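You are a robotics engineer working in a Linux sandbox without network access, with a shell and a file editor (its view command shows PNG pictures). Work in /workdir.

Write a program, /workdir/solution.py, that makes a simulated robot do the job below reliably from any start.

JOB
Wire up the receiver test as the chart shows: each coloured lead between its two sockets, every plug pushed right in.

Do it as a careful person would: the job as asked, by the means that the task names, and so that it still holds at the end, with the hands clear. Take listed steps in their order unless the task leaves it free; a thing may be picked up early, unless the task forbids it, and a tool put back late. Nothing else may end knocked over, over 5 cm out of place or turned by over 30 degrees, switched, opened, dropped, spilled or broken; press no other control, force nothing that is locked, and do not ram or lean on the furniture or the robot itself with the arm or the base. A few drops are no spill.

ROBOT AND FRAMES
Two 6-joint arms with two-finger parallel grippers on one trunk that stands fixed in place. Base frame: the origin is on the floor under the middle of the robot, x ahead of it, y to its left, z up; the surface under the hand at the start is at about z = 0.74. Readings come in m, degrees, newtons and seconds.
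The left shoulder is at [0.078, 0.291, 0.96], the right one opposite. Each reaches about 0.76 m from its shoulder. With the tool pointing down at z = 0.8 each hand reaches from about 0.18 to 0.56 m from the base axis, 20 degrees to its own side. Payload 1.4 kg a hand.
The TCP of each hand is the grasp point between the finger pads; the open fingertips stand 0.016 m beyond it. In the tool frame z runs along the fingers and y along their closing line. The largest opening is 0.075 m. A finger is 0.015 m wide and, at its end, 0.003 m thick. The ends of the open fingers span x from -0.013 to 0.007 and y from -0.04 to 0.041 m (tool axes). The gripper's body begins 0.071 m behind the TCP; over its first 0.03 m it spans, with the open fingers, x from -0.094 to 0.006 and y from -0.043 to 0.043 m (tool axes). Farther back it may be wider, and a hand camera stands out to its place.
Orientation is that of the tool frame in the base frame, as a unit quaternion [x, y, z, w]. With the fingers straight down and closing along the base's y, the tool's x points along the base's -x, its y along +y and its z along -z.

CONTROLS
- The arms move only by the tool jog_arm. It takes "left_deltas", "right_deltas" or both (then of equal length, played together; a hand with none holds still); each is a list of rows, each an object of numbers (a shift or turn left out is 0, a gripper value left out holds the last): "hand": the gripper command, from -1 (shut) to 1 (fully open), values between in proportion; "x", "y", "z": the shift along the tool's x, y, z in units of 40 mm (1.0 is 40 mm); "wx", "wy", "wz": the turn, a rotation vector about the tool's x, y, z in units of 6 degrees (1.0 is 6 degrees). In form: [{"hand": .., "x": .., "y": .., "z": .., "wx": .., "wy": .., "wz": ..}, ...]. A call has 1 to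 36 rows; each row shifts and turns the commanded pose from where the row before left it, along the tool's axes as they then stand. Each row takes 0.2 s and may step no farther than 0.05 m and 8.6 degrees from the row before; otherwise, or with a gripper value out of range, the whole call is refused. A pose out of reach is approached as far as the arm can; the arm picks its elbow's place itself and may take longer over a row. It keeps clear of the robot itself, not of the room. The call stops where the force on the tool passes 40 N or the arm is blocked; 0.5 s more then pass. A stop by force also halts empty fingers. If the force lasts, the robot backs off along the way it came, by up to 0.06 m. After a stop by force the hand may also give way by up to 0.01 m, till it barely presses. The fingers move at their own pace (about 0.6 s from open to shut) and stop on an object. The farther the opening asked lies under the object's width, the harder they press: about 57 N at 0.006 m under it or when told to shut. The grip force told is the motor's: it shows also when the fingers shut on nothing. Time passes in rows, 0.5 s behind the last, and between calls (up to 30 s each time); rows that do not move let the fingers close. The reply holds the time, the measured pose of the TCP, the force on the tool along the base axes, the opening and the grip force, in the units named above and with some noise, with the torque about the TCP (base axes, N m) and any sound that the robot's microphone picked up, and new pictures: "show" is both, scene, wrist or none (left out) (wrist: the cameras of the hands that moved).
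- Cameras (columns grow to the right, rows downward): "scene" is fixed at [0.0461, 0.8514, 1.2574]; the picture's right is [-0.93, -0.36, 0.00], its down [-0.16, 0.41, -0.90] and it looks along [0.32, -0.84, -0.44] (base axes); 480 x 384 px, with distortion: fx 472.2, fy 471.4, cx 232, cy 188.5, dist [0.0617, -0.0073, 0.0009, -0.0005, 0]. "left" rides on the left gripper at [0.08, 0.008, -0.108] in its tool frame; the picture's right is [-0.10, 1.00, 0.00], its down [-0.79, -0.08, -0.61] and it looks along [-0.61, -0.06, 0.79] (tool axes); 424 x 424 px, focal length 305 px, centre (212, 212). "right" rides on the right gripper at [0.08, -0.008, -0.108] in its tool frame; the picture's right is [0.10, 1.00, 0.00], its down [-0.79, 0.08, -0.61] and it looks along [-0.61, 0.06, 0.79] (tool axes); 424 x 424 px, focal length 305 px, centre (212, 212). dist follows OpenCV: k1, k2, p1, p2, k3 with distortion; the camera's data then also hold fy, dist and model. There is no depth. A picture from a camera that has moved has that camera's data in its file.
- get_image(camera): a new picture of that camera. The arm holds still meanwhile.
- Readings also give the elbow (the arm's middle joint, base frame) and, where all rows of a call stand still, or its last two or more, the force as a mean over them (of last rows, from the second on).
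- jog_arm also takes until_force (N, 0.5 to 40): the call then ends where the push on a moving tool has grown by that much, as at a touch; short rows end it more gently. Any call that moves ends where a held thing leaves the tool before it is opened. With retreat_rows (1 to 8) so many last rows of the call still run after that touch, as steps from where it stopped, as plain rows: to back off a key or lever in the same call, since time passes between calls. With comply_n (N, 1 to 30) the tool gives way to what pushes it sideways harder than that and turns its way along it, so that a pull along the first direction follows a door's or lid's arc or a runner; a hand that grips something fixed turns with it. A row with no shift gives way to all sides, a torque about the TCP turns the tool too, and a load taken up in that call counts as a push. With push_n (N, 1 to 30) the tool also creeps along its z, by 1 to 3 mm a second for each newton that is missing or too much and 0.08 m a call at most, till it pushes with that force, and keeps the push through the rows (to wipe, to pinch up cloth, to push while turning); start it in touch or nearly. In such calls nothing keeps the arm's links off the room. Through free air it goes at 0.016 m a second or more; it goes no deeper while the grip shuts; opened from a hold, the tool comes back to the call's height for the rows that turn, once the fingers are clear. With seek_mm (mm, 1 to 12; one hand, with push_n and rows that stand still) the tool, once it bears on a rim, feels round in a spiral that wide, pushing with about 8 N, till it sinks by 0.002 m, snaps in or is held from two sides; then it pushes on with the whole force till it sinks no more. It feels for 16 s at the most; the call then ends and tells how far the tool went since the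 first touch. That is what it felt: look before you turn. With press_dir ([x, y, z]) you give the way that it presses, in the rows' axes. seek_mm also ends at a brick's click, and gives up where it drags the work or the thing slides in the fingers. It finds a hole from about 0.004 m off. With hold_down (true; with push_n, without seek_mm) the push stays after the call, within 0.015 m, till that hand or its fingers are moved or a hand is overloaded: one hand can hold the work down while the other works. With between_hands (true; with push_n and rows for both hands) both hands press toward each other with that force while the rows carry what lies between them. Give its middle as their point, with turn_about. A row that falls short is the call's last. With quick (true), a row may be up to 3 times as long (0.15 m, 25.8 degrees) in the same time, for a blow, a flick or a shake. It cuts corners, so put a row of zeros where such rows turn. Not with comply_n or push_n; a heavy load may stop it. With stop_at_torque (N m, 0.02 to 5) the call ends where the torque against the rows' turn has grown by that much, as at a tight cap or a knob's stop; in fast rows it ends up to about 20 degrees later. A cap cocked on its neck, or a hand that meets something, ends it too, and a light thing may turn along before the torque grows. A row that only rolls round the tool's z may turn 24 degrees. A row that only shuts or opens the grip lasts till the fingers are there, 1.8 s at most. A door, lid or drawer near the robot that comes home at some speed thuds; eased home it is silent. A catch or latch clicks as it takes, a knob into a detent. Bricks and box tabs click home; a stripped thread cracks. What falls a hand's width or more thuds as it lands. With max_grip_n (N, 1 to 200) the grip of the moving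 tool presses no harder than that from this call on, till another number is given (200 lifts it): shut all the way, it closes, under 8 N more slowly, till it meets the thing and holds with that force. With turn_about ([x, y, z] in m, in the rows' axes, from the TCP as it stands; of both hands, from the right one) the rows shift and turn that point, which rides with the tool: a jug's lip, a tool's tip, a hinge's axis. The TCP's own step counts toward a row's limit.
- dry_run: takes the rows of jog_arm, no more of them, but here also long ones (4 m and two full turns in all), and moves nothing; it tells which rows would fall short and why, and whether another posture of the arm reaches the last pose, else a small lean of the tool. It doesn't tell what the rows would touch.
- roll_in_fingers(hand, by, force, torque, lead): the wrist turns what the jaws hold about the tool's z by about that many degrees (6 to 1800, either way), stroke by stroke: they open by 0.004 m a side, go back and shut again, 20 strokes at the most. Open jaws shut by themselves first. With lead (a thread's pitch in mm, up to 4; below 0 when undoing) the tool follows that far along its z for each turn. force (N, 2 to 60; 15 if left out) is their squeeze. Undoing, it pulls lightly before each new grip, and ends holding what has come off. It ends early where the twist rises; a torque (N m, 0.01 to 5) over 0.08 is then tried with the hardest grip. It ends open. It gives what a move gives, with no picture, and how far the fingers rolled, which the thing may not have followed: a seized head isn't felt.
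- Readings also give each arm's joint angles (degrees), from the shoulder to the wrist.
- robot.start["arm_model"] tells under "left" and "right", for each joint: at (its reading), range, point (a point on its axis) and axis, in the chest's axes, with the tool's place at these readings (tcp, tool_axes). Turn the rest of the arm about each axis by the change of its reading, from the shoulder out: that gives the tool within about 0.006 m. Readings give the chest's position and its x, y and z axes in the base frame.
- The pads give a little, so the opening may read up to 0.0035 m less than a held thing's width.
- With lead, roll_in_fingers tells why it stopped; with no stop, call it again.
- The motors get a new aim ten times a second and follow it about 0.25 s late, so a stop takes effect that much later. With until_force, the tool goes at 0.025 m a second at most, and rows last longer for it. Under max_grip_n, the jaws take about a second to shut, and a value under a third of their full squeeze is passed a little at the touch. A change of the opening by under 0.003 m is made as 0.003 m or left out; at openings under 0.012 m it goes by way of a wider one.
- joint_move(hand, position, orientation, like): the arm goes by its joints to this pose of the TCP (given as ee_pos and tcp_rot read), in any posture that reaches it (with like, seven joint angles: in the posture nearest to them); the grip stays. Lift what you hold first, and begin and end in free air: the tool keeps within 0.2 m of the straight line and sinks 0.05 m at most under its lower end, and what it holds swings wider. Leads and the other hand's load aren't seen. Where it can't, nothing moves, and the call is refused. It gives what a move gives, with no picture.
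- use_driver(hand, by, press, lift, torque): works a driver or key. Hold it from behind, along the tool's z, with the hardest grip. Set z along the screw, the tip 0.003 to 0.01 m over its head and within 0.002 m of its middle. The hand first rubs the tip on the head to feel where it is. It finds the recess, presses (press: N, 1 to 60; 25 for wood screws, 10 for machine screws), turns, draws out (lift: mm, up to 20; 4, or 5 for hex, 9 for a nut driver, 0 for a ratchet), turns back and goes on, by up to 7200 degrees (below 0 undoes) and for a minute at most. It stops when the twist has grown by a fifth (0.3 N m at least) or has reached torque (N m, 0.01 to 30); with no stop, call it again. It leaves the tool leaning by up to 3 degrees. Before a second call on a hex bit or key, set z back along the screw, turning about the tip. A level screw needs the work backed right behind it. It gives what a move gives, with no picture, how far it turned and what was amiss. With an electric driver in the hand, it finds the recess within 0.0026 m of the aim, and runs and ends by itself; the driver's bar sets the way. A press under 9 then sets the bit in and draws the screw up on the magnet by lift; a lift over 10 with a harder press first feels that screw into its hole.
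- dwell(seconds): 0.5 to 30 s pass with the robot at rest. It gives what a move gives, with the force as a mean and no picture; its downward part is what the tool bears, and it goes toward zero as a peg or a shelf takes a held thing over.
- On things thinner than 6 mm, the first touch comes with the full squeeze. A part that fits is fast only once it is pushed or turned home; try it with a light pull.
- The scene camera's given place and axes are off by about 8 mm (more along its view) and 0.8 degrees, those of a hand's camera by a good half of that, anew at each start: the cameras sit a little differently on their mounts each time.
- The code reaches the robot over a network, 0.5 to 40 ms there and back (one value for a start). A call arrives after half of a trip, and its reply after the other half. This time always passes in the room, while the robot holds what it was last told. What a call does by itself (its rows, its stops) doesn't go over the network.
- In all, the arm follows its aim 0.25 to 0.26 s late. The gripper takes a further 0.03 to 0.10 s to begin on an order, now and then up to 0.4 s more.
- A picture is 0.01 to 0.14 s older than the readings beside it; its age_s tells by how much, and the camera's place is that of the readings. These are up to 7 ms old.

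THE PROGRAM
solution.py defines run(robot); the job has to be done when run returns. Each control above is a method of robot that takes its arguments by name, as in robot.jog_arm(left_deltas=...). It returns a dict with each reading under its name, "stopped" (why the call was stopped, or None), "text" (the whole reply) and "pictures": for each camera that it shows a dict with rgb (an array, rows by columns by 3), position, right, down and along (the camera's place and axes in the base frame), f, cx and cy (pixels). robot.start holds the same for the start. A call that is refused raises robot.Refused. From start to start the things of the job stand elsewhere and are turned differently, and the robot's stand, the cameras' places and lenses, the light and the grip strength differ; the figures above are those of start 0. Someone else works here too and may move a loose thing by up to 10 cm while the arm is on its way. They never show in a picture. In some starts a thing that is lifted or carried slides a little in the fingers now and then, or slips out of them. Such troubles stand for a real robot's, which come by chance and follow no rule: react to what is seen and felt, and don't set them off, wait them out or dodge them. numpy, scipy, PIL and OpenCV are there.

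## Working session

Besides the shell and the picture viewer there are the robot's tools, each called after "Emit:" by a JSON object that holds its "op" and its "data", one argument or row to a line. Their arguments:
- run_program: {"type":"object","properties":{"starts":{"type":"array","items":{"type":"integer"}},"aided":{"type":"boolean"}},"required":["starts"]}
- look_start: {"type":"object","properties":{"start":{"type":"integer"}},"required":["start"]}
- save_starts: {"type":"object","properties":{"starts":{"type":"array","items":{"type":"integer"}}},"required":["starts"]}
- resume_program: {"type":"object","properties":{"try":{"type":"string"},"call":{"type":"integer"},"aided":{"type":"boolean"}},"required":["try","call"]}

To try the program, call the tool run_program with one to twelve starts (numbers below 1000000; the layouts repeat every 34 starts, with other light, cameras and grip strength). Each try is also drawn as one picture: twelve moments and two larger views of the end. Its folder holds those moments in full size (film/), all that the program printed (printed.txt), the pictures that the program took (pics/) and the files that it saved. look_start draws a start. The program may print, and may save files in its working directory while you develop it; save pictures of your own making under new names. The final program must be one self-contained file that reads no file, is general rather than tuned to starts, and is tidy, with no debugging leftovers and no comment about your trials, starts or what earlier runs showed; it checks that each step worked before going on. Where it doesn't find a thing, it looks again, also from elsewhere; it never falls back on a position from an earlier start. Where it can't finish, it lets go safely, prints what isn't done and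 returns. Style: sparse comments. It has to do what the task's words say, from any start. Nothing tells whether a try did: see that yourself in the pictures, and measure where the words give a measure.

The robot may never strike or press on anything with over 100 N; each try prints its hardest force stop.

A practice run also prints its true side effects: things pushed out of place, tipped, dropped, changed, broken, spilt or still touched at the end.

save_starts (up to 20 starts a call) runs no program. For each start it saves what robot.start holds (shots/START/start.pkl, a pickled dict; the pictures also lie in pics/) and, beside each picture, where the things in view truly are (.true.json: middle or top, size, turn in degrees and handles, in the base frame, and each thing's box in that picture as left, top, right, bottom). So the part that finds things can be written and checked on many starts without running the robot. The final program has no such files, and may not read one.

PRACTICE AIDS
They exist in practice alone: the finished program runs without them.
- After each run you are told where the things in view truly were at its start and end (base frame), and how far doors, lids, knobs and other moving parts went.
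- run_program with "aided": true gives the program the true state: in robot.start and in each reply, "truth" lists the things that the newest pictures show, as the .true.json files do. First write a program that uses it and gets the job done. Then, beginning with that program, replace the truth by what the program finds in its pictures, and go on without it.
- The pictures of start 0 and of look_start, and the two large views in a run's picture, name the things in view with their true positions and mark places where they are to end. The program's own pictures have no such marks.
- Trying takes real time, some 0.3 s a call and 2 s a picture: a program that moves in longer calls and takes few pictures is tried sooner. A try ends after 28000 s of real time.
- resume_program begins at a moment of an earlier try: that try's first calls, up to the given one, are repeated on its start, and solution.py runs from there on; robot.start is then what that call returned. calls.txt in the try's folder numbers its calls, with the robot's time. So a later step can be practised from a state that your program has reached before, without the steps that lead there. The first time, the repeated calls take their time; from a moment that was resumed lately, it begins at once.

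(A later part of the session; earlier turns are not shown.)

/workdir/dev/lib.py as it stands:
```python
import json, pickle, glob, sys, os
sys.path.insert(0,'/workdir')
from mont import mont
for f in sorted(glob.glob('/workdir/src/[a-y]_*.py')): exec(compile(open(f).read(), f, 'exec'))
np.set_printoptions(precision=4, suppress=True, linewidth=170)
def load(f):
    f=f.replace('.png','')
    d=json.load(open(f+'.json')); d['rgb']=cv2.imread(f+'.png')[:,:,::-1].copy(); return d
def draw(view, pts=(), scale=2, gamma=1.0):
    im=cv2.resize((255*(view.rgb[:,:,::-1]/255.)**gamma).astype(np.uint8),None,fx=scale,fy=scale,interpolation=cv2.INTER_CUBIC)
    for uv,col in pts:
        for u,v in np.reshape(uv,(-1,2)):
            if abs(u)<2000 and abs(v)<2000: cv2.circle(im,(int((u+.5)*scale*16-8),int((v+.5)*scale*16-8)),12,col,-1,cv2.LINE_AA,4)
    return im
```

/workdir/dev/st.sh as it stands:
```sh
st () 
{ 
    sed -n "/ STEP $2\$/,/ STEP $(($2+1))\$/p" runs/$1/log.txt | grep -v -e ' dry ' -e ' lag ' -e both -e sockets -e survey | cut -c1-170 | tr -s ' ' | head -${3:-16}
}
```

Emit:
{"op": "run_program", "data": {
  "starts": [312,313,314,315,316,317,318,319,320,321,322,323]
}}

```text
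start 312: the program ran to its end; ended at 439 s after 293 calls; force stops 0; side effects: none; picture: runs/035_start312/film.png
truly, at the start (base frame, m): red test lead middle [0.388, 0.34, 0.753]; red banana plug middle [0.474, 0.371, 0.756], turned -89.0 degrees; red banana plug middle [0.476, 0.313, 0.756], turned -89.0 degrees; black test lead middle [0.392, 0.12, 0.753]; black banana plug middle [0.479, 0.151, 0.756], turned -89.0 degrees; black banana plug middle [0.48, 0.093, 0.756], turned -89.0 degrees; yellow test lead middle [0.39, 0.23, 0.753]; yellow banana plug middle [0.477, 0.261, 0.756], turned -89.0 degrees; yellow banana plug middle [0.478, 0.203, 0.756], turned -89.0 degrees; green test lead middle [0.397, -0.1, 0.753]; green banana plug middle [0.484, -0.069, 0.756], turned -89.0 degrees; green banana plug middle [0.485, -0.127, 0.756], turned -89.0 degrees; blue test lead middle [0.395, 0.01, 0.753]; blue banana plug middle [0.481, 0.041, 0.756], turned -89.0 degrees; blue banana plug middle [0.483, -0.017, 0.756], turned -89.0 degrees; white test lead middle [0.399, -0.21, 0.753]
truly, at the end (base frame, m): red test lead middle [0.456, 0.234, 0.799]; red banana plug middle [0.531, 0.172, 0.802], turned -89.0 degrees; red banana plug middle [0.528, 0.3, 0.802], turned -89.0 degrees; black test lead middle [0.444, 0.234, 0.785]; black banana plug middle [0.529, 0.26, 0.802], turned -89.0 degrees; black banana plug middle [0.53, 0.212, 0.802], turned -89.0 degrees; yellow test lead middle [0.458, 0.084, 0.789]; yellow banana plug middle [0.533, 0.044, 0.802], turned -89.0 degrees; yellow banana plug middle [0.532, 0.132, 0.802], turned -88.0 degrees; green test lead middle [0.458, 0.05, 0.792]; green banana plug middle [0.534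, 0.004, 0.802], turned -89.0 degrees; green banana plug middle [0.532, 0.092, 0.802], turned -88.0 degrees; blue test lead middle [0.454, -0.101, 0.791]; blue banana plug middle [0.535, -0.036, 0.802], turned -88.0 degrees; blue banana plug middle [0.538, -0.163, 0.802], turned -89.0 degrees; white test lead middle [0.455, -0.098, 0.794]
Planning anew: the hand is held up by something.
12 of 12 plugs are pushed home.

start 313: the program ran to its end; ended at 440 s after 291 calls; force stops 0; side effects: none; picture: runs/035_start313/film.png
truly, at the start (base frame, m): red test lead middle [0.254, 0.157, 0.753]; red banana plug middle [0.342, 0.185, 0.756], turned -91.0 degrees; red banana plug middle [0.341, 0.127, 0.756], turned -91.0 degrees; black test lead middle [0.249, -0.063, 0.753]; black banana plug middle [0.338, -0.035, 0.756], turned -91.0 degrees; black banana plug middle [0.336, -0.093, 0.756], turned -91.0 degrees; yellow test lead middle [0.252, 0.047, 0.753]; yellow banana plug middle [0.34, 0.075, 0.756], turned -91.0 degrees; yellow banana plug middle [0.339, 0.017, 0.756], turned -91.0 degrees; green test lead middle [0.245, -0.283, 0.753]; green banana plug middle [0.333, -0.255, 0.756], turned -91.0 degrees; green banana plug middle [0.332, -0.313, 0.756], turned -91.0 degrees; blue test lead middle [0.247, -0.173, 0.753]; blue banana plug middle [0.335, -0.145, 0.756], turned -91.0 degrees; blue banana plug middle [0.334, -0.203, 0.756], turned -91.0 degrees; white test lead middle [0.243, -0.393, 0.753]
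truly, at the end (base frame, m): red test lead middle [0.318, 0.048, 0.799]; red banana plug middle [0.39, -0.016, 0.802], turned -92.0 degrees; red banana plug middle [0.392, 0.111, 0.802], turned -90.0 degrees; black test lead middle [0.306, 0.048, 0.786]; black banana plug middle [0.392, 0.071, 0.802], turned -91.0 degrees; black banana plug middle [0.391, 0.023, 0.802], turned -91.0 degrees; yellow test lead middle [0.314, -0.102, 0.788]; yellow banana plug middle [0.387, -0.145, 0.802], turned -91.0 degrees; yellow banana plug middle [0.389, -0.057, 0.802], turned -91.0 degrees; green test lead middle [0.312, -0.136, 0.792]; green banana plug middle [0.386, -0.185, 0.802], turned -92.0 degrees; green banana plug middle [0.388, -0.097, 0.802], turned -91.0 degrees; blue test lead middle [0.302, -0.287, 0.791]; blue banana plug middle [0.386, -0.225, 0.802], turned -91.0 degrees; blue banana plug middle [0.383, -0.352, 0.802], turned -92.0 degrees; white test lead middle [0.304, -0.282, 0.794]
12 of 12 plugs are pushed home.

start 314: the program ran to its end; ended at 482 s after 306 calls; force stops 0; side effects: none; picture: runs/035_start314/film.png
truly, at the start (base frame, m): red test lead middle [0.344, 0.35, 0.753]; red banana plug middle [0.431, 0.381, 0.756], turned -89.0 degrees; red banana plug middle [0.432, 0.323, 0.756], turned -89.0 degrees; black test lead middle [0.348, 0.13, 0.753]; black banana plug middle [0.435, 0.161, 0.756], turned -89.0 degrees; black banana plug middle [0.436, 0.103, 0.756], turned -89.0 degrees; yellow test lead middle [0.346, 0.24, 0.753]; yellow banana plug middle [0.433, 0.271, 0.756], turned -89.0 degrees; yellow banana plug middle [0.434, 0.213, 0.756], turned -89.0 degrees; green test lead middle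 [0.351, -0.089, 0.753]; green banana plug middle [0.438, -0.059, 0.756], turned -89.0 degrees; green banana plug middle [0.439, -0.117, 0.756], turned -89.0 degrees; blue test lead middle [0.349, 0.02, 0.753]; blue banana plug middle [0.436, 0.051, 0.756], turned -89.0 degrees; blue banana plug middle [0.437, -0.007, 0.756], turned -89.0 degrees; white test lead middle [0.353, -0.199, 0.753]
truly, at the end (base frame, m): red test lead middle [0.413, 0.243, 0.799]; red banana plug middle [0.487, 0.182, 0.802], turned -89.0 degrees; red banana plug middle [0.485, 0.309, 0.802], turned -88.0 degrees; black test lead middle [0.401, 0.244, 0.786]; black banana plug middle [0.485, 0.27, 0.802], turned -89.0 degrees; black banana plug middle [0.486, 0.222, 0.802], turned -89.0 degrees; yellow test lead middle [0.415, 0.093, 0.788]; yellow banana plug middle [0.489, 0.054, 0.802], turned -89.0 degrees; yellow banana plug middle [0.488, 0.142, 0.802], turned -89.0 degrees; green test lead middle [0.414, 0.06, 0.792]; green banana plug middle [0.49, 0.014, 0.802], turned -89.0 degrees; green banana plug middle [0.488, 0.102, 0.802], turned -89.0 degrees; blue test lead middle [0.41, -0.091, 0.79]; blue banana plug middle [0.491, -0.026, 0.802], turned -89.0 degrees; blue banana plug middle [0.493, -0.154, 0.802], turned -89.0 degrees; white test lead middle [0.411, -0.087, 0.794]
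12 of 12 plugs are pushed home.

start 315: the program ran to its end; ended at 415 s after 263 calls; force stops 0; side effects: none; picture: runs/035_start315/film.png
truly, at the start (base frame, m): red test lead middle [0.348, 0.216, 0.753]; red banana plug middle [0.435, 0.246, 0.756], turned -89.0 degrees; red banana plug middle [0.435, 0.188, 0.756], turned -89.0 degrees; black test lead middle [0.35, -0.004, 0.753]; black banana plug middle [0.437, 0.026, 0.756], turned -89.0 degrees; black banana plug middle [0.438, -0.032, 0.756], turned -89.0 degrees; yellow test lead middle [0.349, 0.106, 0.753]; yellow banana plug middle [0.436, 0.136, 0.756], turned -89.0 degrees; yellow banana plug middle [0.437, 0.078, 0.756], turned -89.0 degrees; green test lead middle [0.353, -0.224, 0.753]; green banana plug middle [0.44, -0.194, 0.756], turned -89.0 degrees; green banana plug middle [0.441, -0.252, 0.756], turned -89.0 degrees; blue test lead middle [0.352, -0.114, 0.753]; blue banana plug middle [0.439, -0.084, 0.756], turned -89.0 degrees; blue banana plug middle [0.44, -0.142, 0.756], turned -89.0 degrees; white test lead middle [0.355, -0.334, 0.753]
truly, at the end (base frame, m): red test lead middle [0.413, 0.114, 0.801]; red banana plug middle [0.489, 0.047, 0.802], turned -90.0 degrees; red banana plug middle [0.488, 0.175, 0.802], turned -89.0 degrees; black test lead middle [0.403, 0.104, 0.787]; black banana plug middle [0.488, 0.135, 0.802], turned -89.0 degrees; black banana plug middle [0.489, 0.087, 0.802], turned -89.0 degrees; yellow test lead middle [0.416, -0.041, 0.789]; yellow banana plug middle [0.491, -0.081, 0.802], turned -90.0 degrees; yellow banana plug middle [0.49, 0.007, 0.802], turned -89.0 degrees; green test lead middle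 [0.415, -0.075, 0.792]; green banana plug middle [0.491, -0.121, 0.802], turned -90.0 degrees; green banana plug middle [0.49, -0.033, 0.802], turned -89.0 degrees; blue test lead middle [0.411, -0.226, 0.791]; blue banana plug middle [0.492, -0.161, 0.802], turned -89.0 degrees; blue banana plug middle [0.493, -0.289, 0.802], turned -90.0 degrees; white test lead middle [0.412, -0.22, 0.794]
12 of 12 plugs are pushed home.

start 316: the program ran to its end; ended at 434 s after 277 calls; force stops 0; side effects: none; picture: runs/035_start316/film.png
truly, at the start (base frame, m): red test lead middle [0.341, 0.213, 0.753]; red banana plug middle [0.429, 0.242, 0.756], turned -90.0 degrees; red banana plug middle [0.429, 0.184, 0.756], turned -90.0 degrees; black test lead middle [0.34, -0.007, 0.753]; black banana plug middle [0.428, 0.022, 0.756], turned -90.0 degrees; black banana plug middle [0.427, -0.036, 0.756], turned -90.0 degrees; yellow test lead middle [0.341, 0.103, 0.753]; yellow banana plug middle [0.428, 0.132, 0.756], turned -90.0 degrees; yellow banana plug middle [0.428, 0.074, 0.756], turned -90.0 degrees; green test lead middle [0.339, -0.227, 0.753]; green banana plug middle [0.426, -0.198, 0.756], turned -90.0 degrees; green banana plug middle [0.426, -0.256, 0.756], turned -90.0 degrees; blue test lead middle [0.339, -0.117, 0.753]; blue banana plug middle [0.427, -0.088, 0.756], turned -90.0 degrees; blue banana plug middle [0.427, -0.146, 0.756], turned -90.0 degrees; white test lead middle [0.338, -0.337, 0.753]
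truly, at the end (base frame, m): red test lead middle [0.404, 0.11, 0.801]; red banana plug middle [0.48, 0.042, 0.802], turned -91.0 degrees; red banana plug middle [0.48, 0.169, 0.802], turned -90.0 degrees; black test lead middle [0.395, 0.1, 0.787]; black banana plug middle [0.48, 0.129, 0.802], turned -90.0 degrees; black banana plug middle [0.48, 0.082, 0.802], turned -90.0 degrees; yellow test lead middle [0.405, -0.045, 0.789]; yellow banana plug middle [0.479, -0.086, 0.802], turned -91.0 degrees; yellow banana plug middle [0.48, 0.002, 0.802], turned -90.0 degrees; green test lead middle [0.404, -0.079, 0.792]; green banana plug middle [0.479, -0.126, 0.802], turned -91.0 degrees; green banana plug middle [0.479, -0.038, 0.802], turned -90.0 degrees; blue test lead middle [0.396, -0.23, 0.791]; blue banana plug middle [0.479, -0.167, 0.802], turned -90.0 degrees; blue banana plug middle [0.478, -0.294, 0.802], turned -91.0 degrees; white test lead middle [0.398, -0.225, 0.794]
12 of 12 plugs are pushed home.

start 317: the program ran to its end; ended at 521 s after 355 calls; force stops 0; side effects: none; picture: runs/035_start317/film.png
truly, at the start (base frame, m): red test lead middle [0.235, 0.236, 0.753]; red banana plug middle [0.322, 0.266, 0.756], turned -89.0 degrees; red banana plug middle [0.323, 0.208, 0.756], turned -89.0 degrees; black test lead middle [0.239, 0.016, 0.753]; black banana plug middle [0.326, 0.046, 0.756], turned -89.0 degrees; black banana plug middle [0.327, -0.012, 0.756], turned -89.0 degrees; yellow test lead middle [0.237, 0.126, 0.753]; yellow banana plug middle [0.324, 0.156, 0.756], turned -89.0 degrees; yellow banana plug middle [0.325, 0.098, 0.756], turned -89.0 degrees; green test lead middle [0.243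, -0.204, 0.753]; green banana plug middle [0.33, -0.174, 0.756], turned -89.0 degrees; green banana plug middle [0.331, -0.232, 0.756], turned -89.0 degrees; blue test lead middle [0.241, -0.094, 0.753]; blue banana plug middle [0.328, -0.064, 0.756], turned -89.0 degrees; blue banana plug middle [0.329, -0.122, 0.756], turned -89.0 degrees; white test lead middle [0.244, -0.314, 0.753]
truly, at the end (base frame, m): red test lead middle [0.303, 0.131, 0.8]; red banana plug middle [0.377, 0.068, 0.802], turned -90.0 degrees; red banana plug middle [0.375, 0.195, 0.802], turned -88.0 degrees; black test lead middle [0.291, 0.129, 0.786]; black banana plug middle [0.376, 0.155, 0.802], turned -89.0 degrees; black banana plug middle [0.377, 0.107, 0.802], turned -89.0 degrees; yellow test lead middle [0.304, -0.021, 0.789]; yellow banana plug middle [0.379, -0.061, 0.802], turned -89.0 degrees; yellow banana plug middle [0.378, 0.027, 0.802], turned -89.0 degrees; green test lead middle [0.304, -0.055, 0.792]; green banana plug middle [0.38, -0.101, 0.802], turned -89.0 degrees; green banana plug middle [0.379, -0.013, 0.802], turned -89.0 degrees; blue test lead middle [0.3, -0.206, 0.791]; blue banana plug middle [0.381, -0.141, 0.802], turned -89.0 degrees; blue banana plug middle [0.383, -0.268, 0.802], turned -89.0 degrees; white test lead middle [0.301, -0.2, 0.794]
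Planning anew: the fingers did not close well on the blue plug.
12 of 12 plugs are pushed home.

start 318: the program ran to its end; ended at 399 s after 261 calls; force stops 0; side effects: none; picture: runs/035_start318/film.png
truly, at the start (base frame, m): red test lead middle [0.295, 0.212, 0.753]; red banana plug middle [0.383, 0.24, 0.756], turned -91.0 degrees; red banana plug middle [0.382, 0.182, 0.756], turned -91.0 degrees; black test lead middle [0.293, -0.008, 0.753]; black banana plug middle [0.381, 0.02, 0.756], turned -91.0 degrees; black banana plug middle [0.38, -0.038, 0.756], turned -91.0 degrees; yellow test lead middle [0.294, 0.102, 0.753]; yellow banana plug middle [0.382, 0.13, 0.756], turned -91.0 degrees; yellow banana plug middle [0.381, 0.072, 0.756], turned -91.0 degrees; green test lead middle [0.291, -0.228, 0.753]; green banana plug middle [0.379, -0.2, 0.756], turned -91.0 degrees; green banana plug middle [0.378, -0.258, 0.756], turned -91.0 degrees; blue test lead middle [0.292, -0.118, 0.753]; blue banana plug middle [0.38, -0.09, 0.756], turned -91.0 degrees; blue banana plug middle [0.379, -0.148, 0.756], turned -91.0 degrees; white test lead middle [0.29, -0.338, 0.753]
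truly, at the end (base frame, m): red test lead middle [0.361, 0.104, 0.799]; red banana plug middle [0.433, 0.04, 0.802], turned -91.0 degrees; red banana plug middle [0.434, 0.168, 0.802], turned -90.0 degrees; black test lead middle [0.349, 0.104, 0.786]; black banana plug middle [0.434, 0.128, 0.802], turned -90.0 degrees; black banana plug middle [0.434, 0.08, 0.802], turned -90.0 degrees; yellow test lead middle [0.358, -0.047, 0.789]; yellow banana plug middle [0.432, -0.088, 0.802], turned -91.0 degrees; yellow banana plug middle [0.433, 0.0, 0.802], turned -90.0 degrees; green test lead middle [0.356, -0.081, 0.792]; green banana plug middle [0.431, -0.128, 0.802], turned -91.0 degrees; green banana plug middle [0.432, -0.04, 0.802], turned -90.0 degrees; blue test lead middle [0.349, -0.232, 0.791]; blue banana plug middle [0.431, -0.169, 0.802], turned -90.0 degrees; blue banana plug middle [0.43, -0.296, 0.802], turned -91.0 degrees; white test lead middle [0.35, -0.228, 0.794]
12 of 12 plugs are pushed home.

start 319: the program ran to its end; ended at 430 s after 270 calls; force stops 0; side effects: none; picture: runs/035_start319/film.png
truly, at the start (base frame, m): red test lead middle [0.299, 0.139, 0.753]; red banana plug middle [0.386, 0.168, 0.756], turned -90.0 degrees; red banana plug middle [0.386, 0.11, 0.756], turned -90.0 degrees; black test lead middle [0.299, -0.081, 0.753]; black banana plug middle [0.386, -0.052, 0.756], turned -90.0 degrees; black banana plug middle [0.386, -0.11, 0.756], turned -90.0 degrees; yellow test lead middle [0.299, 0.029, 0.753]; yellow banana plug middle [0.386, 0.058, 0.756], turned -90.0 degrees; yellow banana plug middle [0.386, 0.0, 0.756], turned -90.0 degrees; green test lead middle [0.299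, -0.301, 0.753]; green banana plug middle [0.386, -0.272, 0.756], turned -90.0 degrees; green banana plug middle [0.386, -0.33, 0.756], turned -90.0 degrees; blue test lead middle [0.299, -0.191, 0.753]; blue banana plug middle [0.386, -0.162, 0.756], turned -90.0 degrees; blue banana plug middle [0.386, -0.22, 0.756], turned -90.0 degrees; white test lead middle [0.298, -0.411, 0.753]
truly, at the end (base frame, m): red test lead middle [0.365, 0.032, 0.799]; red banana plug middle [0.438, -0.031, 0.802], turned -91.0 degrees; red banana plug middle [0.438, 0.096, 0.802], turned -90.0 degrees; black test lead middle [0.353, 0.032, 0.786]; black banana plug middle [0.438, 0.056, 0.802], turned -90.0 degrees; black banana plug middle [0.438, 0.008, 0.802], turned -90.0 degrees; yellow test lead middle [0.364, -0.119, 0.789]; yellow banana plug middle [0.438, -0.159, 0.802], turned -90.0 degrees; yellow banana plug middle [0.438, -0.072, 0.802], turned -89.0 degrees; green test lead middle [0.363, -0.153, 0.792]; green banana plug middle [0.438, -0.199, 0.802], turned -90.0 degrees; green banana plug middle [0.438, -0.112, 0.802], turned -90.0 degrees; blue test lead middle [0.357, -0.303, 0.791]; blue banana plug middle [0.438, -0.24, 0.802], turned -90.0 degrees; blue banana plug middle [0.438, -0.367, 0.802], turned -90.0 degrees; white test lead middle [0.358, -0.299, 0.794]
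12 of 12 plugs are pushed home.

start 320: the program ran to its end; ended at 435 s after 272 calls; force stops 0; side effects: none; picture: runs/035_start320/film.png
truly, at the start (base frame, m): red test lead middle [0.337, 0.161, 0.753]; red banana plug middle [0.423, 0.193, 0.756], turned -88.0 degrees; red banana plug middle [0.425, 0.135, 0.756], turned -88.0 degrees; black test lead middle [0.344, -0.059, 0.753]; black banana plug middle [0.431, -0.027, 0.756], turned -88.0 degrees; black banana plug middle [0.433, -0.085, 0.756], turned -88.0 degrees; yellow test lead middle [0.341, 0.051, 0.753]; yellow banana plug middle [0.427, 0.083, 0.756], turned -88.0 degrees; yellow banana plug middle [0.429, 0.025, 0.756], turned -88.0 degrees; green test lead middle [0.352, -0.279, 0.753]; green banana plug middle [0.438, -0.247, 0.756], turned -88.0 degrees; green banana plug middle [0.44, -0.305, 0.756], turned -88.0 degrees; blue test lead middle [0.348, -0.169, 0.753]; blue banana plug middle [0.434, -0.137, 0.756], turned -88.0 degrees; blue banana plug middle [0.436, -0.195, 0.756], turned -88.0 degrees; white test lead middle [0.355, -0.389, 0.753]
truly, at the end (base frame, m): red test lead middle [0.407, 0.055, 0.799]; red banana plug middle [0.482, -0.005, 0.802], turned -89.0 degrees; red banana plug middle [0.478, 0.122, 0.802], turned -88.0 degrees; black test lead middle [0.395, 0.055, 0.786]; black banana plug middle [0.479, 0.082, 0.802], turned -88.0 degrees; black banana plug middle [0.481, 0.034, 0.802], turned -88.0 degrees; yellow test lead middle [0.411, -0.096, 0.788]; yellow banana plug middle [0.486, -0.134, 0.802], turned -88.0 degrees; yellow banana plug middle [0.484, -0.046, 0.802], turned -88.0 degrees; green test lead middle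 [0.411, -0.129, 0.792]; green banana plug middle [0.488, -0.174, 0.802], turned -88.0 degrees; green banana plug middle [0.485, -0.086, 0.802], turned -88.0 degrees; blue test lead middle [0.409, -0.28, 0.791]; blue banana plug middle [0.489, -0.214, 0.802], turned -88.0 degrees; blue banana plug middle [0.493, -0.341, 0.802], turned -89.0 degrees; white test lead middle [0.411, -0.274, 0.794]
12 of 12 plugs are pushed home.

start 321: the program ran to its end; ended at 415 s after 271 calls; force stops 0; side effects: none; picture: runs/035_start321/film.png
truly, at the start (base frame, m): red test lead middle [0.333, 0.256, 0.753]; red banana plug middle [0.423, 0.278, 0.756], turned -94.0 degrees; red banana plug middle [0.418, 0.221, 0.756], turned -94.0 degrees; black test lead middle [0.318, 0.036, 0.753]; black banana plug middle [0.407, 0.059, 0.756], turned -94.0 degrees; black banana plug middle [0.403, 0.001, 0.756], turned -94.0 degrees; yellow test lead middle [0.325, 0.146, 0.753]; yellow banana plug middle [0.415, 0.169, 0.756], turned -94.0 degrees; yellow banana plug middle [0.411, 0.111, 0.756], turned -94.0 degrees; green test lead middle [0.302, -0.183, 0.753]; green banana plug middle [0.391, -0.16, 0.756], turned -94.0 degrees; green banana plug middle [0.387, -0.218, 0.756], turned -94.0 degrees; blue test lead middle [0.31, -0.073, 0.753]; blue banana plug middle [0.399, -0.051, 0.756], turned -94.0 degrees; blue banana plug middle [0.395, -0.109, 0.756], turned -94.0 degrees; white test lead middle [0.294, -0.293, 0.753]
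truly, at the end (base frame, m): red test lead middle [0.391, 0.146, 0.792]; red banana plug middle [0.46, 0.076, 0.802], turned -95.0 degrees; red banana plug middle [0.469, 0.202, 0.802], turned -94.0 degrees; black test lead middle [0.38, 0.131, 0.791]; black banana plug middle [0.467, 0.163, 0.802], turned -94.0 degrees; black banana plug middle [0.463, 0.115, 0.802], turned -94.0 degrees; yellow test lead middle [0.38, -0.006, 0.789]; yellow banana plug middle [0.451, -0.052, 0.802], turned -95.0 degrees; yellow banana plug middle [0.457, 0.035, 0.802], turned -94.0 degrees; green test lead middle [0.376, -0.04, 0.792]; green banana plug middle [0.448, -0.092, 0.802], turned -95.0 degrees; green banana plug middle [0.454, -0.005, 0.802], turned -94.0 degrees; blue test lead middle [0.359, -0.19, 0.791]; blue banana plug middle [0.446, -0.132, 0.802], turned -94.0 degrees; blue banana plug middle [0.436, -0.26, 0.802], turned -95.0 degrees; white test lead middle [0.361, -0.186, 0.794]
12 of 12 plugs are pushed home.

start 322: the program ran to its end; ended at 419 s after 268 calls; force stops 0; side effects: none; picture: runs/035_start322/film.png
truly, at the start (base frame, m): red test lead middle [0.359, 0.321, 0.753]; red banana plug middle [0.447, 0.346, 0.756], turned -92.0 degrees; red banana plug middle [0.445, 0.288, 0.756], turned -92.0 degrees; black test lead middle [0.35, 0.101, 0.753]; black banana plug middle [0.439, 0.127, 0.756], turned -92.0 degrees; black banana plug middle [0.437, 0.069, 0.756], turned -92.0 degrees; yellow test lead middle [0.354, 0.211, 0.753]; yellow banana plug middle [0.443, 0.236, 0.756], turned -92.0 degrees; yellow banana plug middle [0.441, 0.178, 0.756], turned -92.0 degrees; green test lead middle [0.342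, -0.119, 0.753]; green banana plug middle [0.43, -0.093, 0.756], turned -92.0 degrees; green banana plug middle [0.428, -0.151, 0.756], turned -92.0 degrees; blue test lead middle [0.346, -0.009, 0.753]; blue banana plug middle [0.435, 0.017, 0.756], turned -92.0 degrees; blue banana plug middle [0.432, -0.041, 0.756], turned -92.0 degrees; white test lead middle [0.337, -0.229, 0.753]
truly, at the end (base frame, m): red test lead middle [0.42, 0.21, 0.799]; red banana plug middle [0.492, 0.145, 0.802], turned -92.0 degrees; red banana plug middle [0.496, 0.272, 0.802], turned -92.0 degrees; black test lead middle [0.409, 0.211, 0.786]; black banana plug middle [0.494, 0.232, 0.802], turned -92.0 degrees; black banana plug middle [0.493, 0.184, 0.802], turned -92.0 degrees; yellow test lead middle [0.414, 0.061, 0.789]; yellow banana plug middle [0.487, 0.017, 0.802], turned -93.0 degrees; yellow banana plug middle [0.49, 0.104, 0.802], turned -92.0 degrees; green test lead middle [0.412, 0.027, 0.792]; green banana plug middle [0.485, -0.023, 0.802], turned -93.0 degrees; green banana plug middle [0.488, 0.064, 0.802], turned -92.0 degrees; blue test lead middle [0.399, -0.124, 0.791]; blue banana plug middle [0.484, -0.064, 0.802], turned -92.0 degrees; blue banana plug middle [0.478, -0.191, 0.802], turned -93.0 degrees; white test lead middle [0.401, -0.119, 0.794]
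12 of 12 plugs are pushed home.

start 323: the program ran to its end; ended at 499 s after 325 calls; force stops 0; side effects: none; picture: runs/035_start323/film.png
truly, at the start (base frame, m): red test lead middle [0.298, 0.303, 0.753]; red banana plug middle [0.385, 0.331, 0.756], turned -90.0 degrees; red banana plug middle [0.385, 0.273, 0.756], turned -90.0 degrees; black test lead middle [0.296, 0.083, 0.753]; black banana plug middle [0.384, 0.111, 0.756], turned -90.0 degrees; black banana plug middle [0.383, 0.053, 0.756], turned -90.0 degrees; yellow test lead middle [0.297, 0.193, 0.753]; yellow banana plug middle [0.384, 0.221, 0.756], turned -90.0 degrees; yellow banana plug middle [0.384, 0.163, 0.756], turned -90.0 degrees; green test lead middle [0.294, -0.137, 0.753]; green banana plug middle [0.382, -0.109, 0.756], turned -90.0 degrees; green banana plug middle [0.382, -0.167, 0.756], turned -90.0 degrees; blue test lead middle [0.295, -0.027, 0.753]; blue banana plug middle [0.383, 0.001, 0.756], turned -90.0 degrees; blue banana plug middle [0.382, -0.057, 0.756], turned -90.0 degrees; white test lead middle [0.294, -0.247, 0.753]
truly, at the end (base frame, m): red test lead middle [0.365, 0.195, 0.799]; red banana plug middle [0.437, 0.133, 0.802], turned -91.0 degrees; red banana plug middle [0.439, 0.258, 0.802], turned -90.0 degrees; black test lead middle [0.353, 0.196, 0.786]; black banana plug middle [0.438, 0.218, 0.802], turned -91.0 degrees; black banana plug middle [0.438, 0.172, 0.802], turned -91.0 degrees; yellow test lead middle [0.363, 0.044, 0.789]; yellow banana plug middle [0.436, 0.003, 0.802], turned -91.0 degrees; yellow banana plug middle [0.437, 0.092, 0.802], turned -90.0 degrees; green test lead middle [0.362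, 0.011, 0.792]; green banana plug middle [0.436, -0.037, 0.802], turned -91.0 degrees; green banana plug middle [0.437, 0.052, 0.802], turned -90.0 degrees; blue test lead middle [0.353, -0.141, 0.79]; blue banana plug middle [0.436, -0.078, 0.802], turned -90.0 degrees; blue banana plug middle [0.434, -0.205, 0.802], turned -91.0 degrees; white test lead middle [0.355, -0.136, 0.794]
12 of 12 plugs are pushed home.
```

```bash
cd /workdir; dev/sm.sh '035_*' 1 | grep -v -e END -e '^ *base' -e '^[0-9]*@[0-9]*$' -e 'base16' | cut -c1-220
```

```text
== 035_start312
 nofix#3 baseTrue nofix#4 baseTrue c+ c- c+ s12
8@121 SEAT green -58 -187 -41 5 R p38 g(0,1) t-1 t6 P snap SETBACK the hand is held up by something s8
12@184 SEAT blue -42 -113 7 11 R p38 BLOCKED [3.7 3.5 3.4] g(-1,2) t4 P snap s5
14@220 SEAT red -65 246 0 0 L p38 g(-3,0) t-1 t0 t0 t0 t5 P snap s3
== 035_start313
== 035_start314
 nofix#3 baseTrue nofix#4 baseTrue c+ c+ s12
13@199 SEAT blue -55 -95 43 8 R p38 g(0,-2) HELD[-0.0, -2.4]None t-1 t0 t0 t0 t0 t0 t0 t4 P t9 P t10 P t11 i4.15 s? s4
14@224 AGAIN 8 R g(0,0) t9 P snap s4
18@288 SEAT white -61 -299 -36 9 R p38 nofix#150 nofix#151 g(-1,-1) t6 P t9 P snap s0 s0 s0
== 035_start315
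 nofix#3 baseTrue nofix#4 baseTrue c- c+ c- c+ s12
== 035_start316
 nofix#3 baseTrue nofix#4 baseTrue c+ c+ s12
== 035_start317
15@228 SEAT blue -38 -99 36 8 R p38 g(4,1) SETBACK the fingers did not close well on the blue plug s5
18@274 SEAT red -38 247 10 0 L p38 g(0,-1) t-2 t1 t2 t6 P snap s? s3
== 035_start318
 nofix#3 baseTrue nofix#4 baseTrue c+ c+ s12
8@114 SEAT green -58 -188 -40 5 R p38 g(-1,0) t8 P t10 P snap s8
15@215 SEAT red -61 303 23 3 L p38 nofix#107 g(0,-2) HELD[-0.0, 3.6]None t4 P snap s2
17@243 SEAT white -60 -299 -38 9 R p38 nofix#120 nofix#121 g(0,-1) t7 P t11 P snap s0 s0 s0
== 035_start319
 nofix#3 baseTrue nofix#4 baseTrue c- c+ c- c+ s12
12@177 SEAT blue -42 -113 6 11 R p38 g(0,0) t-1 t6 P t15 P snap s? s5
== 035_start320
 nofix#3 baseTrue nofix#4 baseTrue c+ c+ s12
15@222 SEAT red -61 304 22 3 L p38 nofix#110 nofix#111 g(0,0) HELD[0.0, 2.3]None t4 P t11 P snap s2
== 035_start321
 nofix#3 baseTrue nofix#4 baseTrue c+ c+ s12
12@175 SEAT blue -45 -113 5 11 R p38 g(0,-2) t-2 t0 t6 P t15 P snap s? s5
== 035_start322
 nofix#3 baseTrue nofix#4 baseTrue c+ c+ s12
== 035_start323
 nofix#3 baseTrue baseTrue c- c+ c+ s12
13@195 AGAIN 2 L g(0,0) t9 P t9 P STOPPED stopped in row 19 (left hand): the arm was blocked; the commanded pose is n t9 i1.9 s5
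14@210 AGAIN 2 L g(2,-1) t16 P t16 P t16 P t16 i0.63 s5
16@243 AGAIN 2 L g(1,-1) t9 P t10 P STOPPED stopped in row 13 (left hand): the arm was blocked; the commanded pose is n t9 i-1.04 s4
18@271 SEAT red -62 303 22 3 L p38 nofix#138 g(0,1) t3 P t9 P t9 P snap s2
```

```bash
cd /workdir; dev/sm.sh '035_start323' | sed -n 10,22p | cut -c1-200; . dev/st.sh; grep -n sockets runs/035_start323/log.txt | sed -n 10,24p | cut -c1-170; st 035_start323 12 30; st 035_start323 13 30
```

```text
8@118 SEAT green -58 -187 -41 5 R p38 g(0,0) t-1 t6 P snap s8
9@133 SEAT black -45 113 -6 1 L p38 g(-2,-1) t6 P snap s7
10@147 SEAT black -58 97 -30 2 L p38 g(-1,-1) t4 P snap s6
11@161 SHIFT white -64 -246 0 -62 -256 0 R p38 g(0,-2) s6
12@177 SEAT blue -42 -113 6 11 R p38 g(-1,-2) t6 P snap s5
13@195 AGAIN 2 L g(0,0) t9 P t9 P STOPPED stopped in row 19 (left hand): the arm was blocked; the commanded pose is n t9 i1.9 s5
14@210 AGAIN 2 L g(2,-1) t16 P t16 P t16 P t16 i0.63 s5
15@226 SEAT blue -52 -99 42 8 R p38 g(1,-1) t8 P snap s4
16@243 AGAIN 2 L g(1,-1) t9 P t10 P STOPPED stopped in row 13 (left hand): the arm was blocked; the commanded pose is n t9 i-1.04 s4
17@257 SEAT red -66 246 0 0 L p38 g(0,-2) t4 P snap s3
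18@271 SEAT red -62 303 22 3 L p38 nofix#138 g(0,1) t3 P t9 P t9 P snap s2
19@288 SEAT white -64 -254 -6 10 R p38 g(0,-1) t-3 t1 t4 P snap s1
20@306 SEAT white -61 -299 -36 9 R p38 nofix#155 nofix#156 g(0,0) t6 P snap s0 s0 s0
361: 146  214.8 sockets 0:0.14/-0.6 2:0.36/2.9 4:1.29/-0.2 5:1.52/1.4 6:1.33/-0.8 7:1.47/-0.1 9:0.33/-0.2 11:0.20/-0.2
397: 160  237.8 sockets 0:0.14/-1.0 2:1.14/-0.8 4:1.17/-0.4 5:1.53/-0.4 6:1.31/-0.8 7:1.50/0.7 9:0.23/-0.4 11:0.13/-0.2
432: 176  253.8 sockets 0:0.14/-1.1 2:1.23/-1.3 4:1.13/-0.5 5:1.52/-0.4 6:1.31/-0.9 7:1.51/1.9 9:0.27/-0.0 11:0.25/0.2
472: 194  280.5 sockets 0:0.14/-0.4 2:1.22/7.1 4:1.28/-0.4 5:1.51/-0.6 6:1.35/-0.8 7:1.48/-0.3 9:0.21/-0.4 11:1.52/-0.1
513: 209  304.1 sockets 0:0.14/-0.4 2:1.34/-0.3 4:1.05/-0.5 5:1.54/-0.4 6:1.32/-0.9 7:1.54/0.8 9:0.30/-0.7 11:1.60/-0.1
555: 225  335.6 sockets 0:0.14/-0.9 2:1.37/0.5 4:1.17/-0.5 5:1.57/-0.4 6:1.26/-0.8 7:1.54/0.2 9:0.26/-0.5 11:1.62/-0.1
594: 242  360.9 sockets 0:0.14/-0.8 2:1.20/7.0 4:1.25/-0.3 5:1.57/0.2 6:1.27/-0.7 7:1.55/0.4 9:0.29/-1.0 11:1.59/0.1
634: 256  382.7 sockets 0:0.14/-1.1 2:1.47/1.7 4:1.04/-0.5 5:1.54/-0.4 6:1.32/-0.8 7:1.48/0.6 9:0.18/-0.8 11:1.61/-0.2
670: 270  404.6 sockets 0:1.42/-0.4 2:1.20/-0.0 4:1.10/-0.4 5:1.55/-0.4 6:1.32/-0.9 7:1.49/0.0 9:0.21/-0.4 11:1.58/-0.1
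713: 287  439.9 sockets 0:1.13/-0.8 2:1.40/-0.9 4:1.04/-0.2 5:1.57/0.2 6:1.24/1.4 7:1.59/-0.1 9:0.25/-1.1 11:1.63/-0.3
755: 305  468.2 sockets 0:1.13/-0.9 2:1.18/1.5 4:1.04/-0.5 5:1.38/-0.5 6:1.24/0.3 7:1.45/0.3 11:1.65/-0.4
793: 321  491.8 sockets 0:1.11/-0.8 2:1.33/-1.0 4:1.16/-0.3 5:1.55/0.2 6:1.22/-0.9 7:1.48/0.3 9:0.98/0.5 11:1.66/-0.4
800: 322  493.7 sockets 0:0.95/-0.7 2:1.46/1.2 3:1.53/-0.6 4:1.31/-0.4 5:1.55/0.2 6:1.22/-0.9 7:1.45/-0.3 8:1.59/-0.1 9:1.24/1.0 11:1.69/-0.3
807: 323  495.5 sockets 0:1.52/0.2 1:1.31/2.0 2:1.31/0.2 3:1.57/-0.7 4:1.42/-0.9 5:1.64/-0.3 6:1.23/2.5 7:1.43/-0.6 8:1.62/-0.4 9:1.49/0.5 10:1.53/0.6 11:1.53/-0.3
 177 256.5 STEP 12
 179 256.5 SEAT blue [ -42. -113.] 6 11 right p38
 180 258.7 move right [ -58. -117. 71.] off [0.8 2.3 2. ] None
 180 258.7 look right True [-0.7 0.2 0.6] [-0. 0.6 0. ] #87
 180 258.7 recheck [-1.5 0. -0. ]
 180 258.7 plug [ -41.5 -112.7 6.3] [-0. 0. 6.6] [0.85 0.95 0.11] [-0. 0.1 -0.9]
 181 259.8 move right [ -58. -117. 37.] off [ 1.8 0.8 -2.4] None
 181 259.8 look right True [-1.2 1.9 -0. ] [-0. 0.1 0.2] #88
 181 259.8 plug [ -41.5 -112.6 6.3] [-0. 0. 6.2] [0.87 0.91 0.09] [ 0. 0.1 -0.1]
 182 260.6 settle [-2.2 -1.5 -4.7]
 183 261.4 settle [-0.3 -0.2 -1.6]
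 184 262.5 move right [ -58. -117. 20.] off [ 1. 1.8 -1.5] None
 185 263.3 settle [ 0.7 1.3 -1.7]
 186 264.0 settle [-1. -0.7 -1.5]
 187 264.9 look right True [ 0.2 -0. -0.7] [-0. -0.2 -0. ] #89
 187 264.9 gripped 0.0109 9, 14 [-0.9 0. -2.3]
 188 267.6 move right [ -64. -232. 63.] off [ 1.5 -0.2 -1.4] None
 188 267.6 look right True [ 0.5 -0.9 1.3] [0.1 0.2 0.1] #90
 188 267.6 held [0. 0. 0.7] [0.44 0.83 0.1 ]
 189 270.1 look right True [-2.3 0.5 -1.2] [0.1 0.2 0.2] #91
 189 270.1 tip [ 6.3 -0.4 -0.6] drift [ 0.8 -0.2] [ 0.1 -0.5 0.2]
 189 270.1 push 20.5 1.0 0.168 33.7
 190 275.5 TEXT heard: snap
 193 278.9 move right [ -33. -230. 112.] off [-0.3 0. -0.8] None
 194 280.5 look left True [-0.1 0.3 0.2] [-0. -0.1 0.1] #92
 194 280.5 look right True [ 2.4 -1.7 -0. ] [-0.2 -0.9 -0.7] #93
 195 283.2 STEP 13
 195 283.2 STEP 13
 197 283.2 AGAIN 2 left
 198 285.0 move left [-37. 144. 116.] off [-4.9 -1.2 2.5] None
 198 285.0 look left True [-2.1 0.5 0.8] [-0. 0.5 -0.2] #94
 198 285.0 recheck [1.3 0.5 0. ]
 198 285.0 plug [-19.9 144.7 53.2] [-0.2 0. 0.3] [0.62 0.87 0.18] [0. 0.5 1.2]
 199 286.1 move left [-37. 145. 84.] off [ 2.7 -4.1 3.4] None
 199 286.1 look left True [ 0.3 -0.1 -0. ] [-0.1 -0. -0.2] #95
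 199 286.1 plug [-19.8 144.9 53.8] [-0. 0. 1.6] [0.67 0.9 0.11] [0. 0.3 0.6]
 200 286.9 settle [-0.8 0. -2.3]
 201 287.9 move left [-37. 144. 67.] off [ 1.2 -1.6 1.1] None
 202 288.8 look left True [-0.1 -0.5 -0.2] [-0.1 -0. -0.2] #96
 202 288.8 gripped 0.0106 14, 14 [0.4 0. 0.1]
 203 288.8 look left True [0. 0. 0.] [ 0. 0. -0.] #97
 203 288.8 tip [9.1 0.3 1.8] drift [ 0.4 -1.9] [-0.2 0. 1.5]
 203 288.8 push 20.5 1.0 0.166 33.6
 204 294.8 look left True [-1.9 -1.5 -0.2] [ 0.1 -0.1 -0. ] #98
 204 294.8 tip [9.4 0.2 1.5] drift [ 0.4 -1.9] [0.4 0.6 0.1]
 204 294.8 push 22 1.4 0.178 36.1
 205 299.2 STOPPED stopped in row 19 (left hand): the arm was blocked; the commanded pose is now the measured one
 205 299.2 look left True [1.6 0.4 0. ] [-0.1 0.4 -0. ] #99
 205 299.2 tip [ 8.9 -0. 0.4] drift [ 0.4 -1.9] [-0.3 2.7 -1.1]
 208 302.3 move left [-33. 144. 121.] off [5.4 0.8 0.1] None
 208 302.3 RESYNC left [-0.1 -0.3 -0.5 2.2 -1.1 0.2]
 208 302.3 look left True [ 1.8 2.4 -0.3] [-0.2 0.2 0.3] #100
 208 302.3 inspect 2 [1.9 1.45]
 209 304.1 look left True [ 0.6 -1.4 0.2] [ 0.3 -0.4 -0. ] #101
 209 304.1 look right True [-0.9 1.1 0. ] [0.1 0. 0.2] #102
 210 306.8 STEP 14
```

```bash
cd /workdir; . dev/st.sh; st 035_start312 8 40 | tail -16;  st 035_start317 15 30; st 035_start314 13 60 | grep -e tip -e held -e gripped
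```

```text
 127 180.8 gripped 0.0108 14, 14 [0.5 0. 1.4]
 128 184.3 move right [-63. 24. 67.] off [-0.3 -0.5 1.5] None
 128 184.3 look right True [ 0.9 -0.9 -3.5] [-0.5 -0.1 -0. ] #61
 128 184.3 held [ 0. -0. 1.] [0.65 0.73 0.08]
 129 186.8 look right True [-5.2 2. -1.2] [-0.1 0.1 0.6] #62
 129 186.8 tip [-1.2 2.3 -0.6] drift [0. 0.] [-0.7 0.4 0.6]
 130 189.4 look right True [-4.8 2. -0.9] [-0.1 0.3 0.6] #63
 130 189.4 tip [5.8 0.2 0.3] drift [ 2. -0.7] [-0.1 -0.5 -0.2]
 130 189.4 push 20.5 1.0 0.143 29.1
 131 194.4 TEXT heard: snap
 134 197.6 move right [-31. 27. 117.] off [ -9.3 -8.7 -17.3] None
 134 197.6 SETBACK the hand is held up by something
 135 199.2 RESYNC right [-0.3 1.1 -3. 1. -0.1 -0.4]
 135 199.2 look left True [ 0. 0.1 -0.6] [-0. -0.2 0. ] #64
 135 199.2 look right True [ 5. -0.3 1.4] [ 0.3 -1.1 -0.7] #65
 136 202.7 STEP 9
 228 336.5 STEP 15
 230 336.5 SEAT blue [-38. -99.] 36 8 right p38
 231 338.5 move right [ -52. -109. 71.] off [0.8 0.6 0.7] None
 231 338.5 look right True [-1.9 -2.5 -0. ] [-0.3 0.4 -0.1] #119
 231 338.5 recheck [-1.4 -0.1 -0. ]
 231 338.5 plug [-37.6 -99.3 6.3] [-0. 0. 35.6] [0.92 0.95 0.12] [-0. -0.1 -0.9]
 232 339.5 move right [ -52. -109. 37.] off [-2.4 1.7 0.8] None
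 232 339.5 look right True [ 0.3 -0.2 -0.2] [-0. 0.1 0.1] #120
 232 339.5 plug [-37.7 -99.3 6.3] [ 0. 0. 35.4] [0.82 0.94 0.1 ] [-0. 0. 0.]
 233 340.7 move right [ -52. -109. 20.] off [-2.1 -0.4 -0.4] None
 234 341.4 settle [-2.2 -1.9 -1.9]
 235 342.1 settle [-2.3 -1.2 -1.1]
 236 343.0 settle [2.2 1.6 0.7]
 237 343.9 look right True [-0.3 0.6 0.1] [ 0. 0.1 -0. ] #121
 237 343.9 gripped 0.0108 14, 14 [4.1 0. 1.3]
 237 343.9 SETBACK the fingers did not close well on the blue plug
 240 347.6 move right [ -48. -107. 105.] off [-0.8 -1.1 -1.3] None
 241 349.5 look left True [ 0.4 0.5 -0.9] [-0. -0.1 0.2] #122
 241 349.5 look right True [0.7 2.7 0.1] [ 0.1 -0.6 0.1] #123
 242 352.3 STEP 16
 206 302.2 gripped 0.011 14, 14 [-0.4 0. -1.7]
 207 304.9 held [-0. 0. -2.4] [0.27 0.81 0.12]
 208 307.4 tip [-1.3 -0.3 0.7] drift [ 1.2 -3. ] [-0.6 0.7 0.5]
 209 310.0 tip [-0.3 0.9 -0.2] drift [ 1.1 -2.6] [-0.7 0.5 0.9]
 210 312.7 tip [-0.1 -0.4 -0.4] drift [ 1.5 -2.3] [-0.6 0.5 0.6]
 211 315.3 tip [0. 0.5 0.7] drift [ 1.5 -2. ] [-0.4 0.8 0.6]
 212 317.9 tip [-0. 1.2 -1.5] drift [ 1.7 -2.5] [-0.6 0.3 0.7]
 213 320.5 tip [ 0. -0.8 1.7] drift [ 2.3 -2.4] [-0.4 0.1 0.8]
 214 323.1 tip [ 0. -0.2 -0.3] drift [ 2.2 -0.7] [-0.3 0.3 0.7]
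 215 325.7 tip [ 4.4 -0.1 -3.3] drift [2.3 0.1] [ 0. -0.3 0.1]
 216 330.5 tip [ 8.6 0. -3.2] drift [2.3 0.1] [-0.7 1.1 0.3]
 217 335.6 tip [ 9.8 -0. -3.2] drift [2.3 0.1] [-1.1 1. -0.1]
 218 340.7 tip [11.2 0.1 -2.5] drift [2.3 0.1] [-0.8 0.7 -0.1]
```

```bash
cd /workdir; sed -n '/ STEP 8$/,/ STEP 10$/p' runs/035_start312/log.txt | sed -n '/push/,$p' | cut -c1-170 | head -24; python3 dev/show.py 035_start312 a.png 3 1.2 63 64 65 bare=1
```

```text
 130  189.4 push 20.5 1.0 0.143 29.1
 131  194.4 TEXT heard: snap
 134  197.6 move right [-31.  27. 117.] off [ -9.3  -8.7 -17.3] None
 134  197.6    lag right [-0.06 -1.6   0.27 -0.08 -0.12 -0.03] [ 0.12 -0.26 -0.13  0.08 -0.03  0.22]
 134  197.6 SETBACK the hand is held up by something
 135  199.2 both None
 135  199.2    lag left [ 0.03  0.17 -0.36 -0.64 -0.31  0.24] [ 0.31  0.31 -0.08 -0.07 -0.2   0.28]
 135  199.2 RESYNC right [-0.3  1.1 -3.   1.  -0.1 -0.4]
 135  199.2    lag right [-0.27  1.11 -2.96  0.97 -0.13 -0.38] [ 0.12 -0.26 -0.13  0.08 -0.03  0.22]
 135  199.2 look left True [ 0.   0.1 -0.6] [-0.  -0.2  0. ] #64
 135  199.2 look right True [ 5.  -0.3  1.4] [ 0.3 -1.1 -0.7] #65
 135  199.2 sockets 0:0.02/0.0 4:1.05/-0.8 5:1.58/-0.6 6:1.25/-0.6 7:1.57/-0.1 9:0.22/-0.5 11:0.05/-0.7
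 135  199.2 survey False red -64,304,-0 red -64,246,-1 bla -43,110,-8 bla -61,88,10 blu -63,-87,-8 blu -42,-113,6 whi -64,-246,-1 whi -64,-304,-0
 136  202.7 both None
 136  202.7    lag left [-0.54  0.59  0.39  0.05  0.27 -0.92] [ 0.09  0.54  0.07 -0.05 -0.1  -0.09]
 136  202.7    lag right [ 1.02 -0.3   0.55  1.4   0.85  0.81] [ 0.53 -0.38  0.09  0.64  0.31  0.54]
 136  202.7 STEP 9
 137  202.7 dry left [-63. 112.  19.] every row is in reach
 138  202.7 dry left [-25. 192.  66.] every row is in reach
 138  202.7 SEAT black [-43. 110.] -8 1 left p38
 139  204.8 move left [-60. 115.  71.] off [-3.3 -0.6 -2.1] None
 139  204.8    lag left [-0.09  0.02 -0.35 -0.19  0.33 -0.02] [ 0.06  0.55 -0.07 -0.13  0.04 -0.1 ]
 139  204.8 look left True [-3.  -0.   1.5] [-0.1  0.6 -0.1] #66
 139  204.8 recheck [-1.8 -0.1 -0. ]
```

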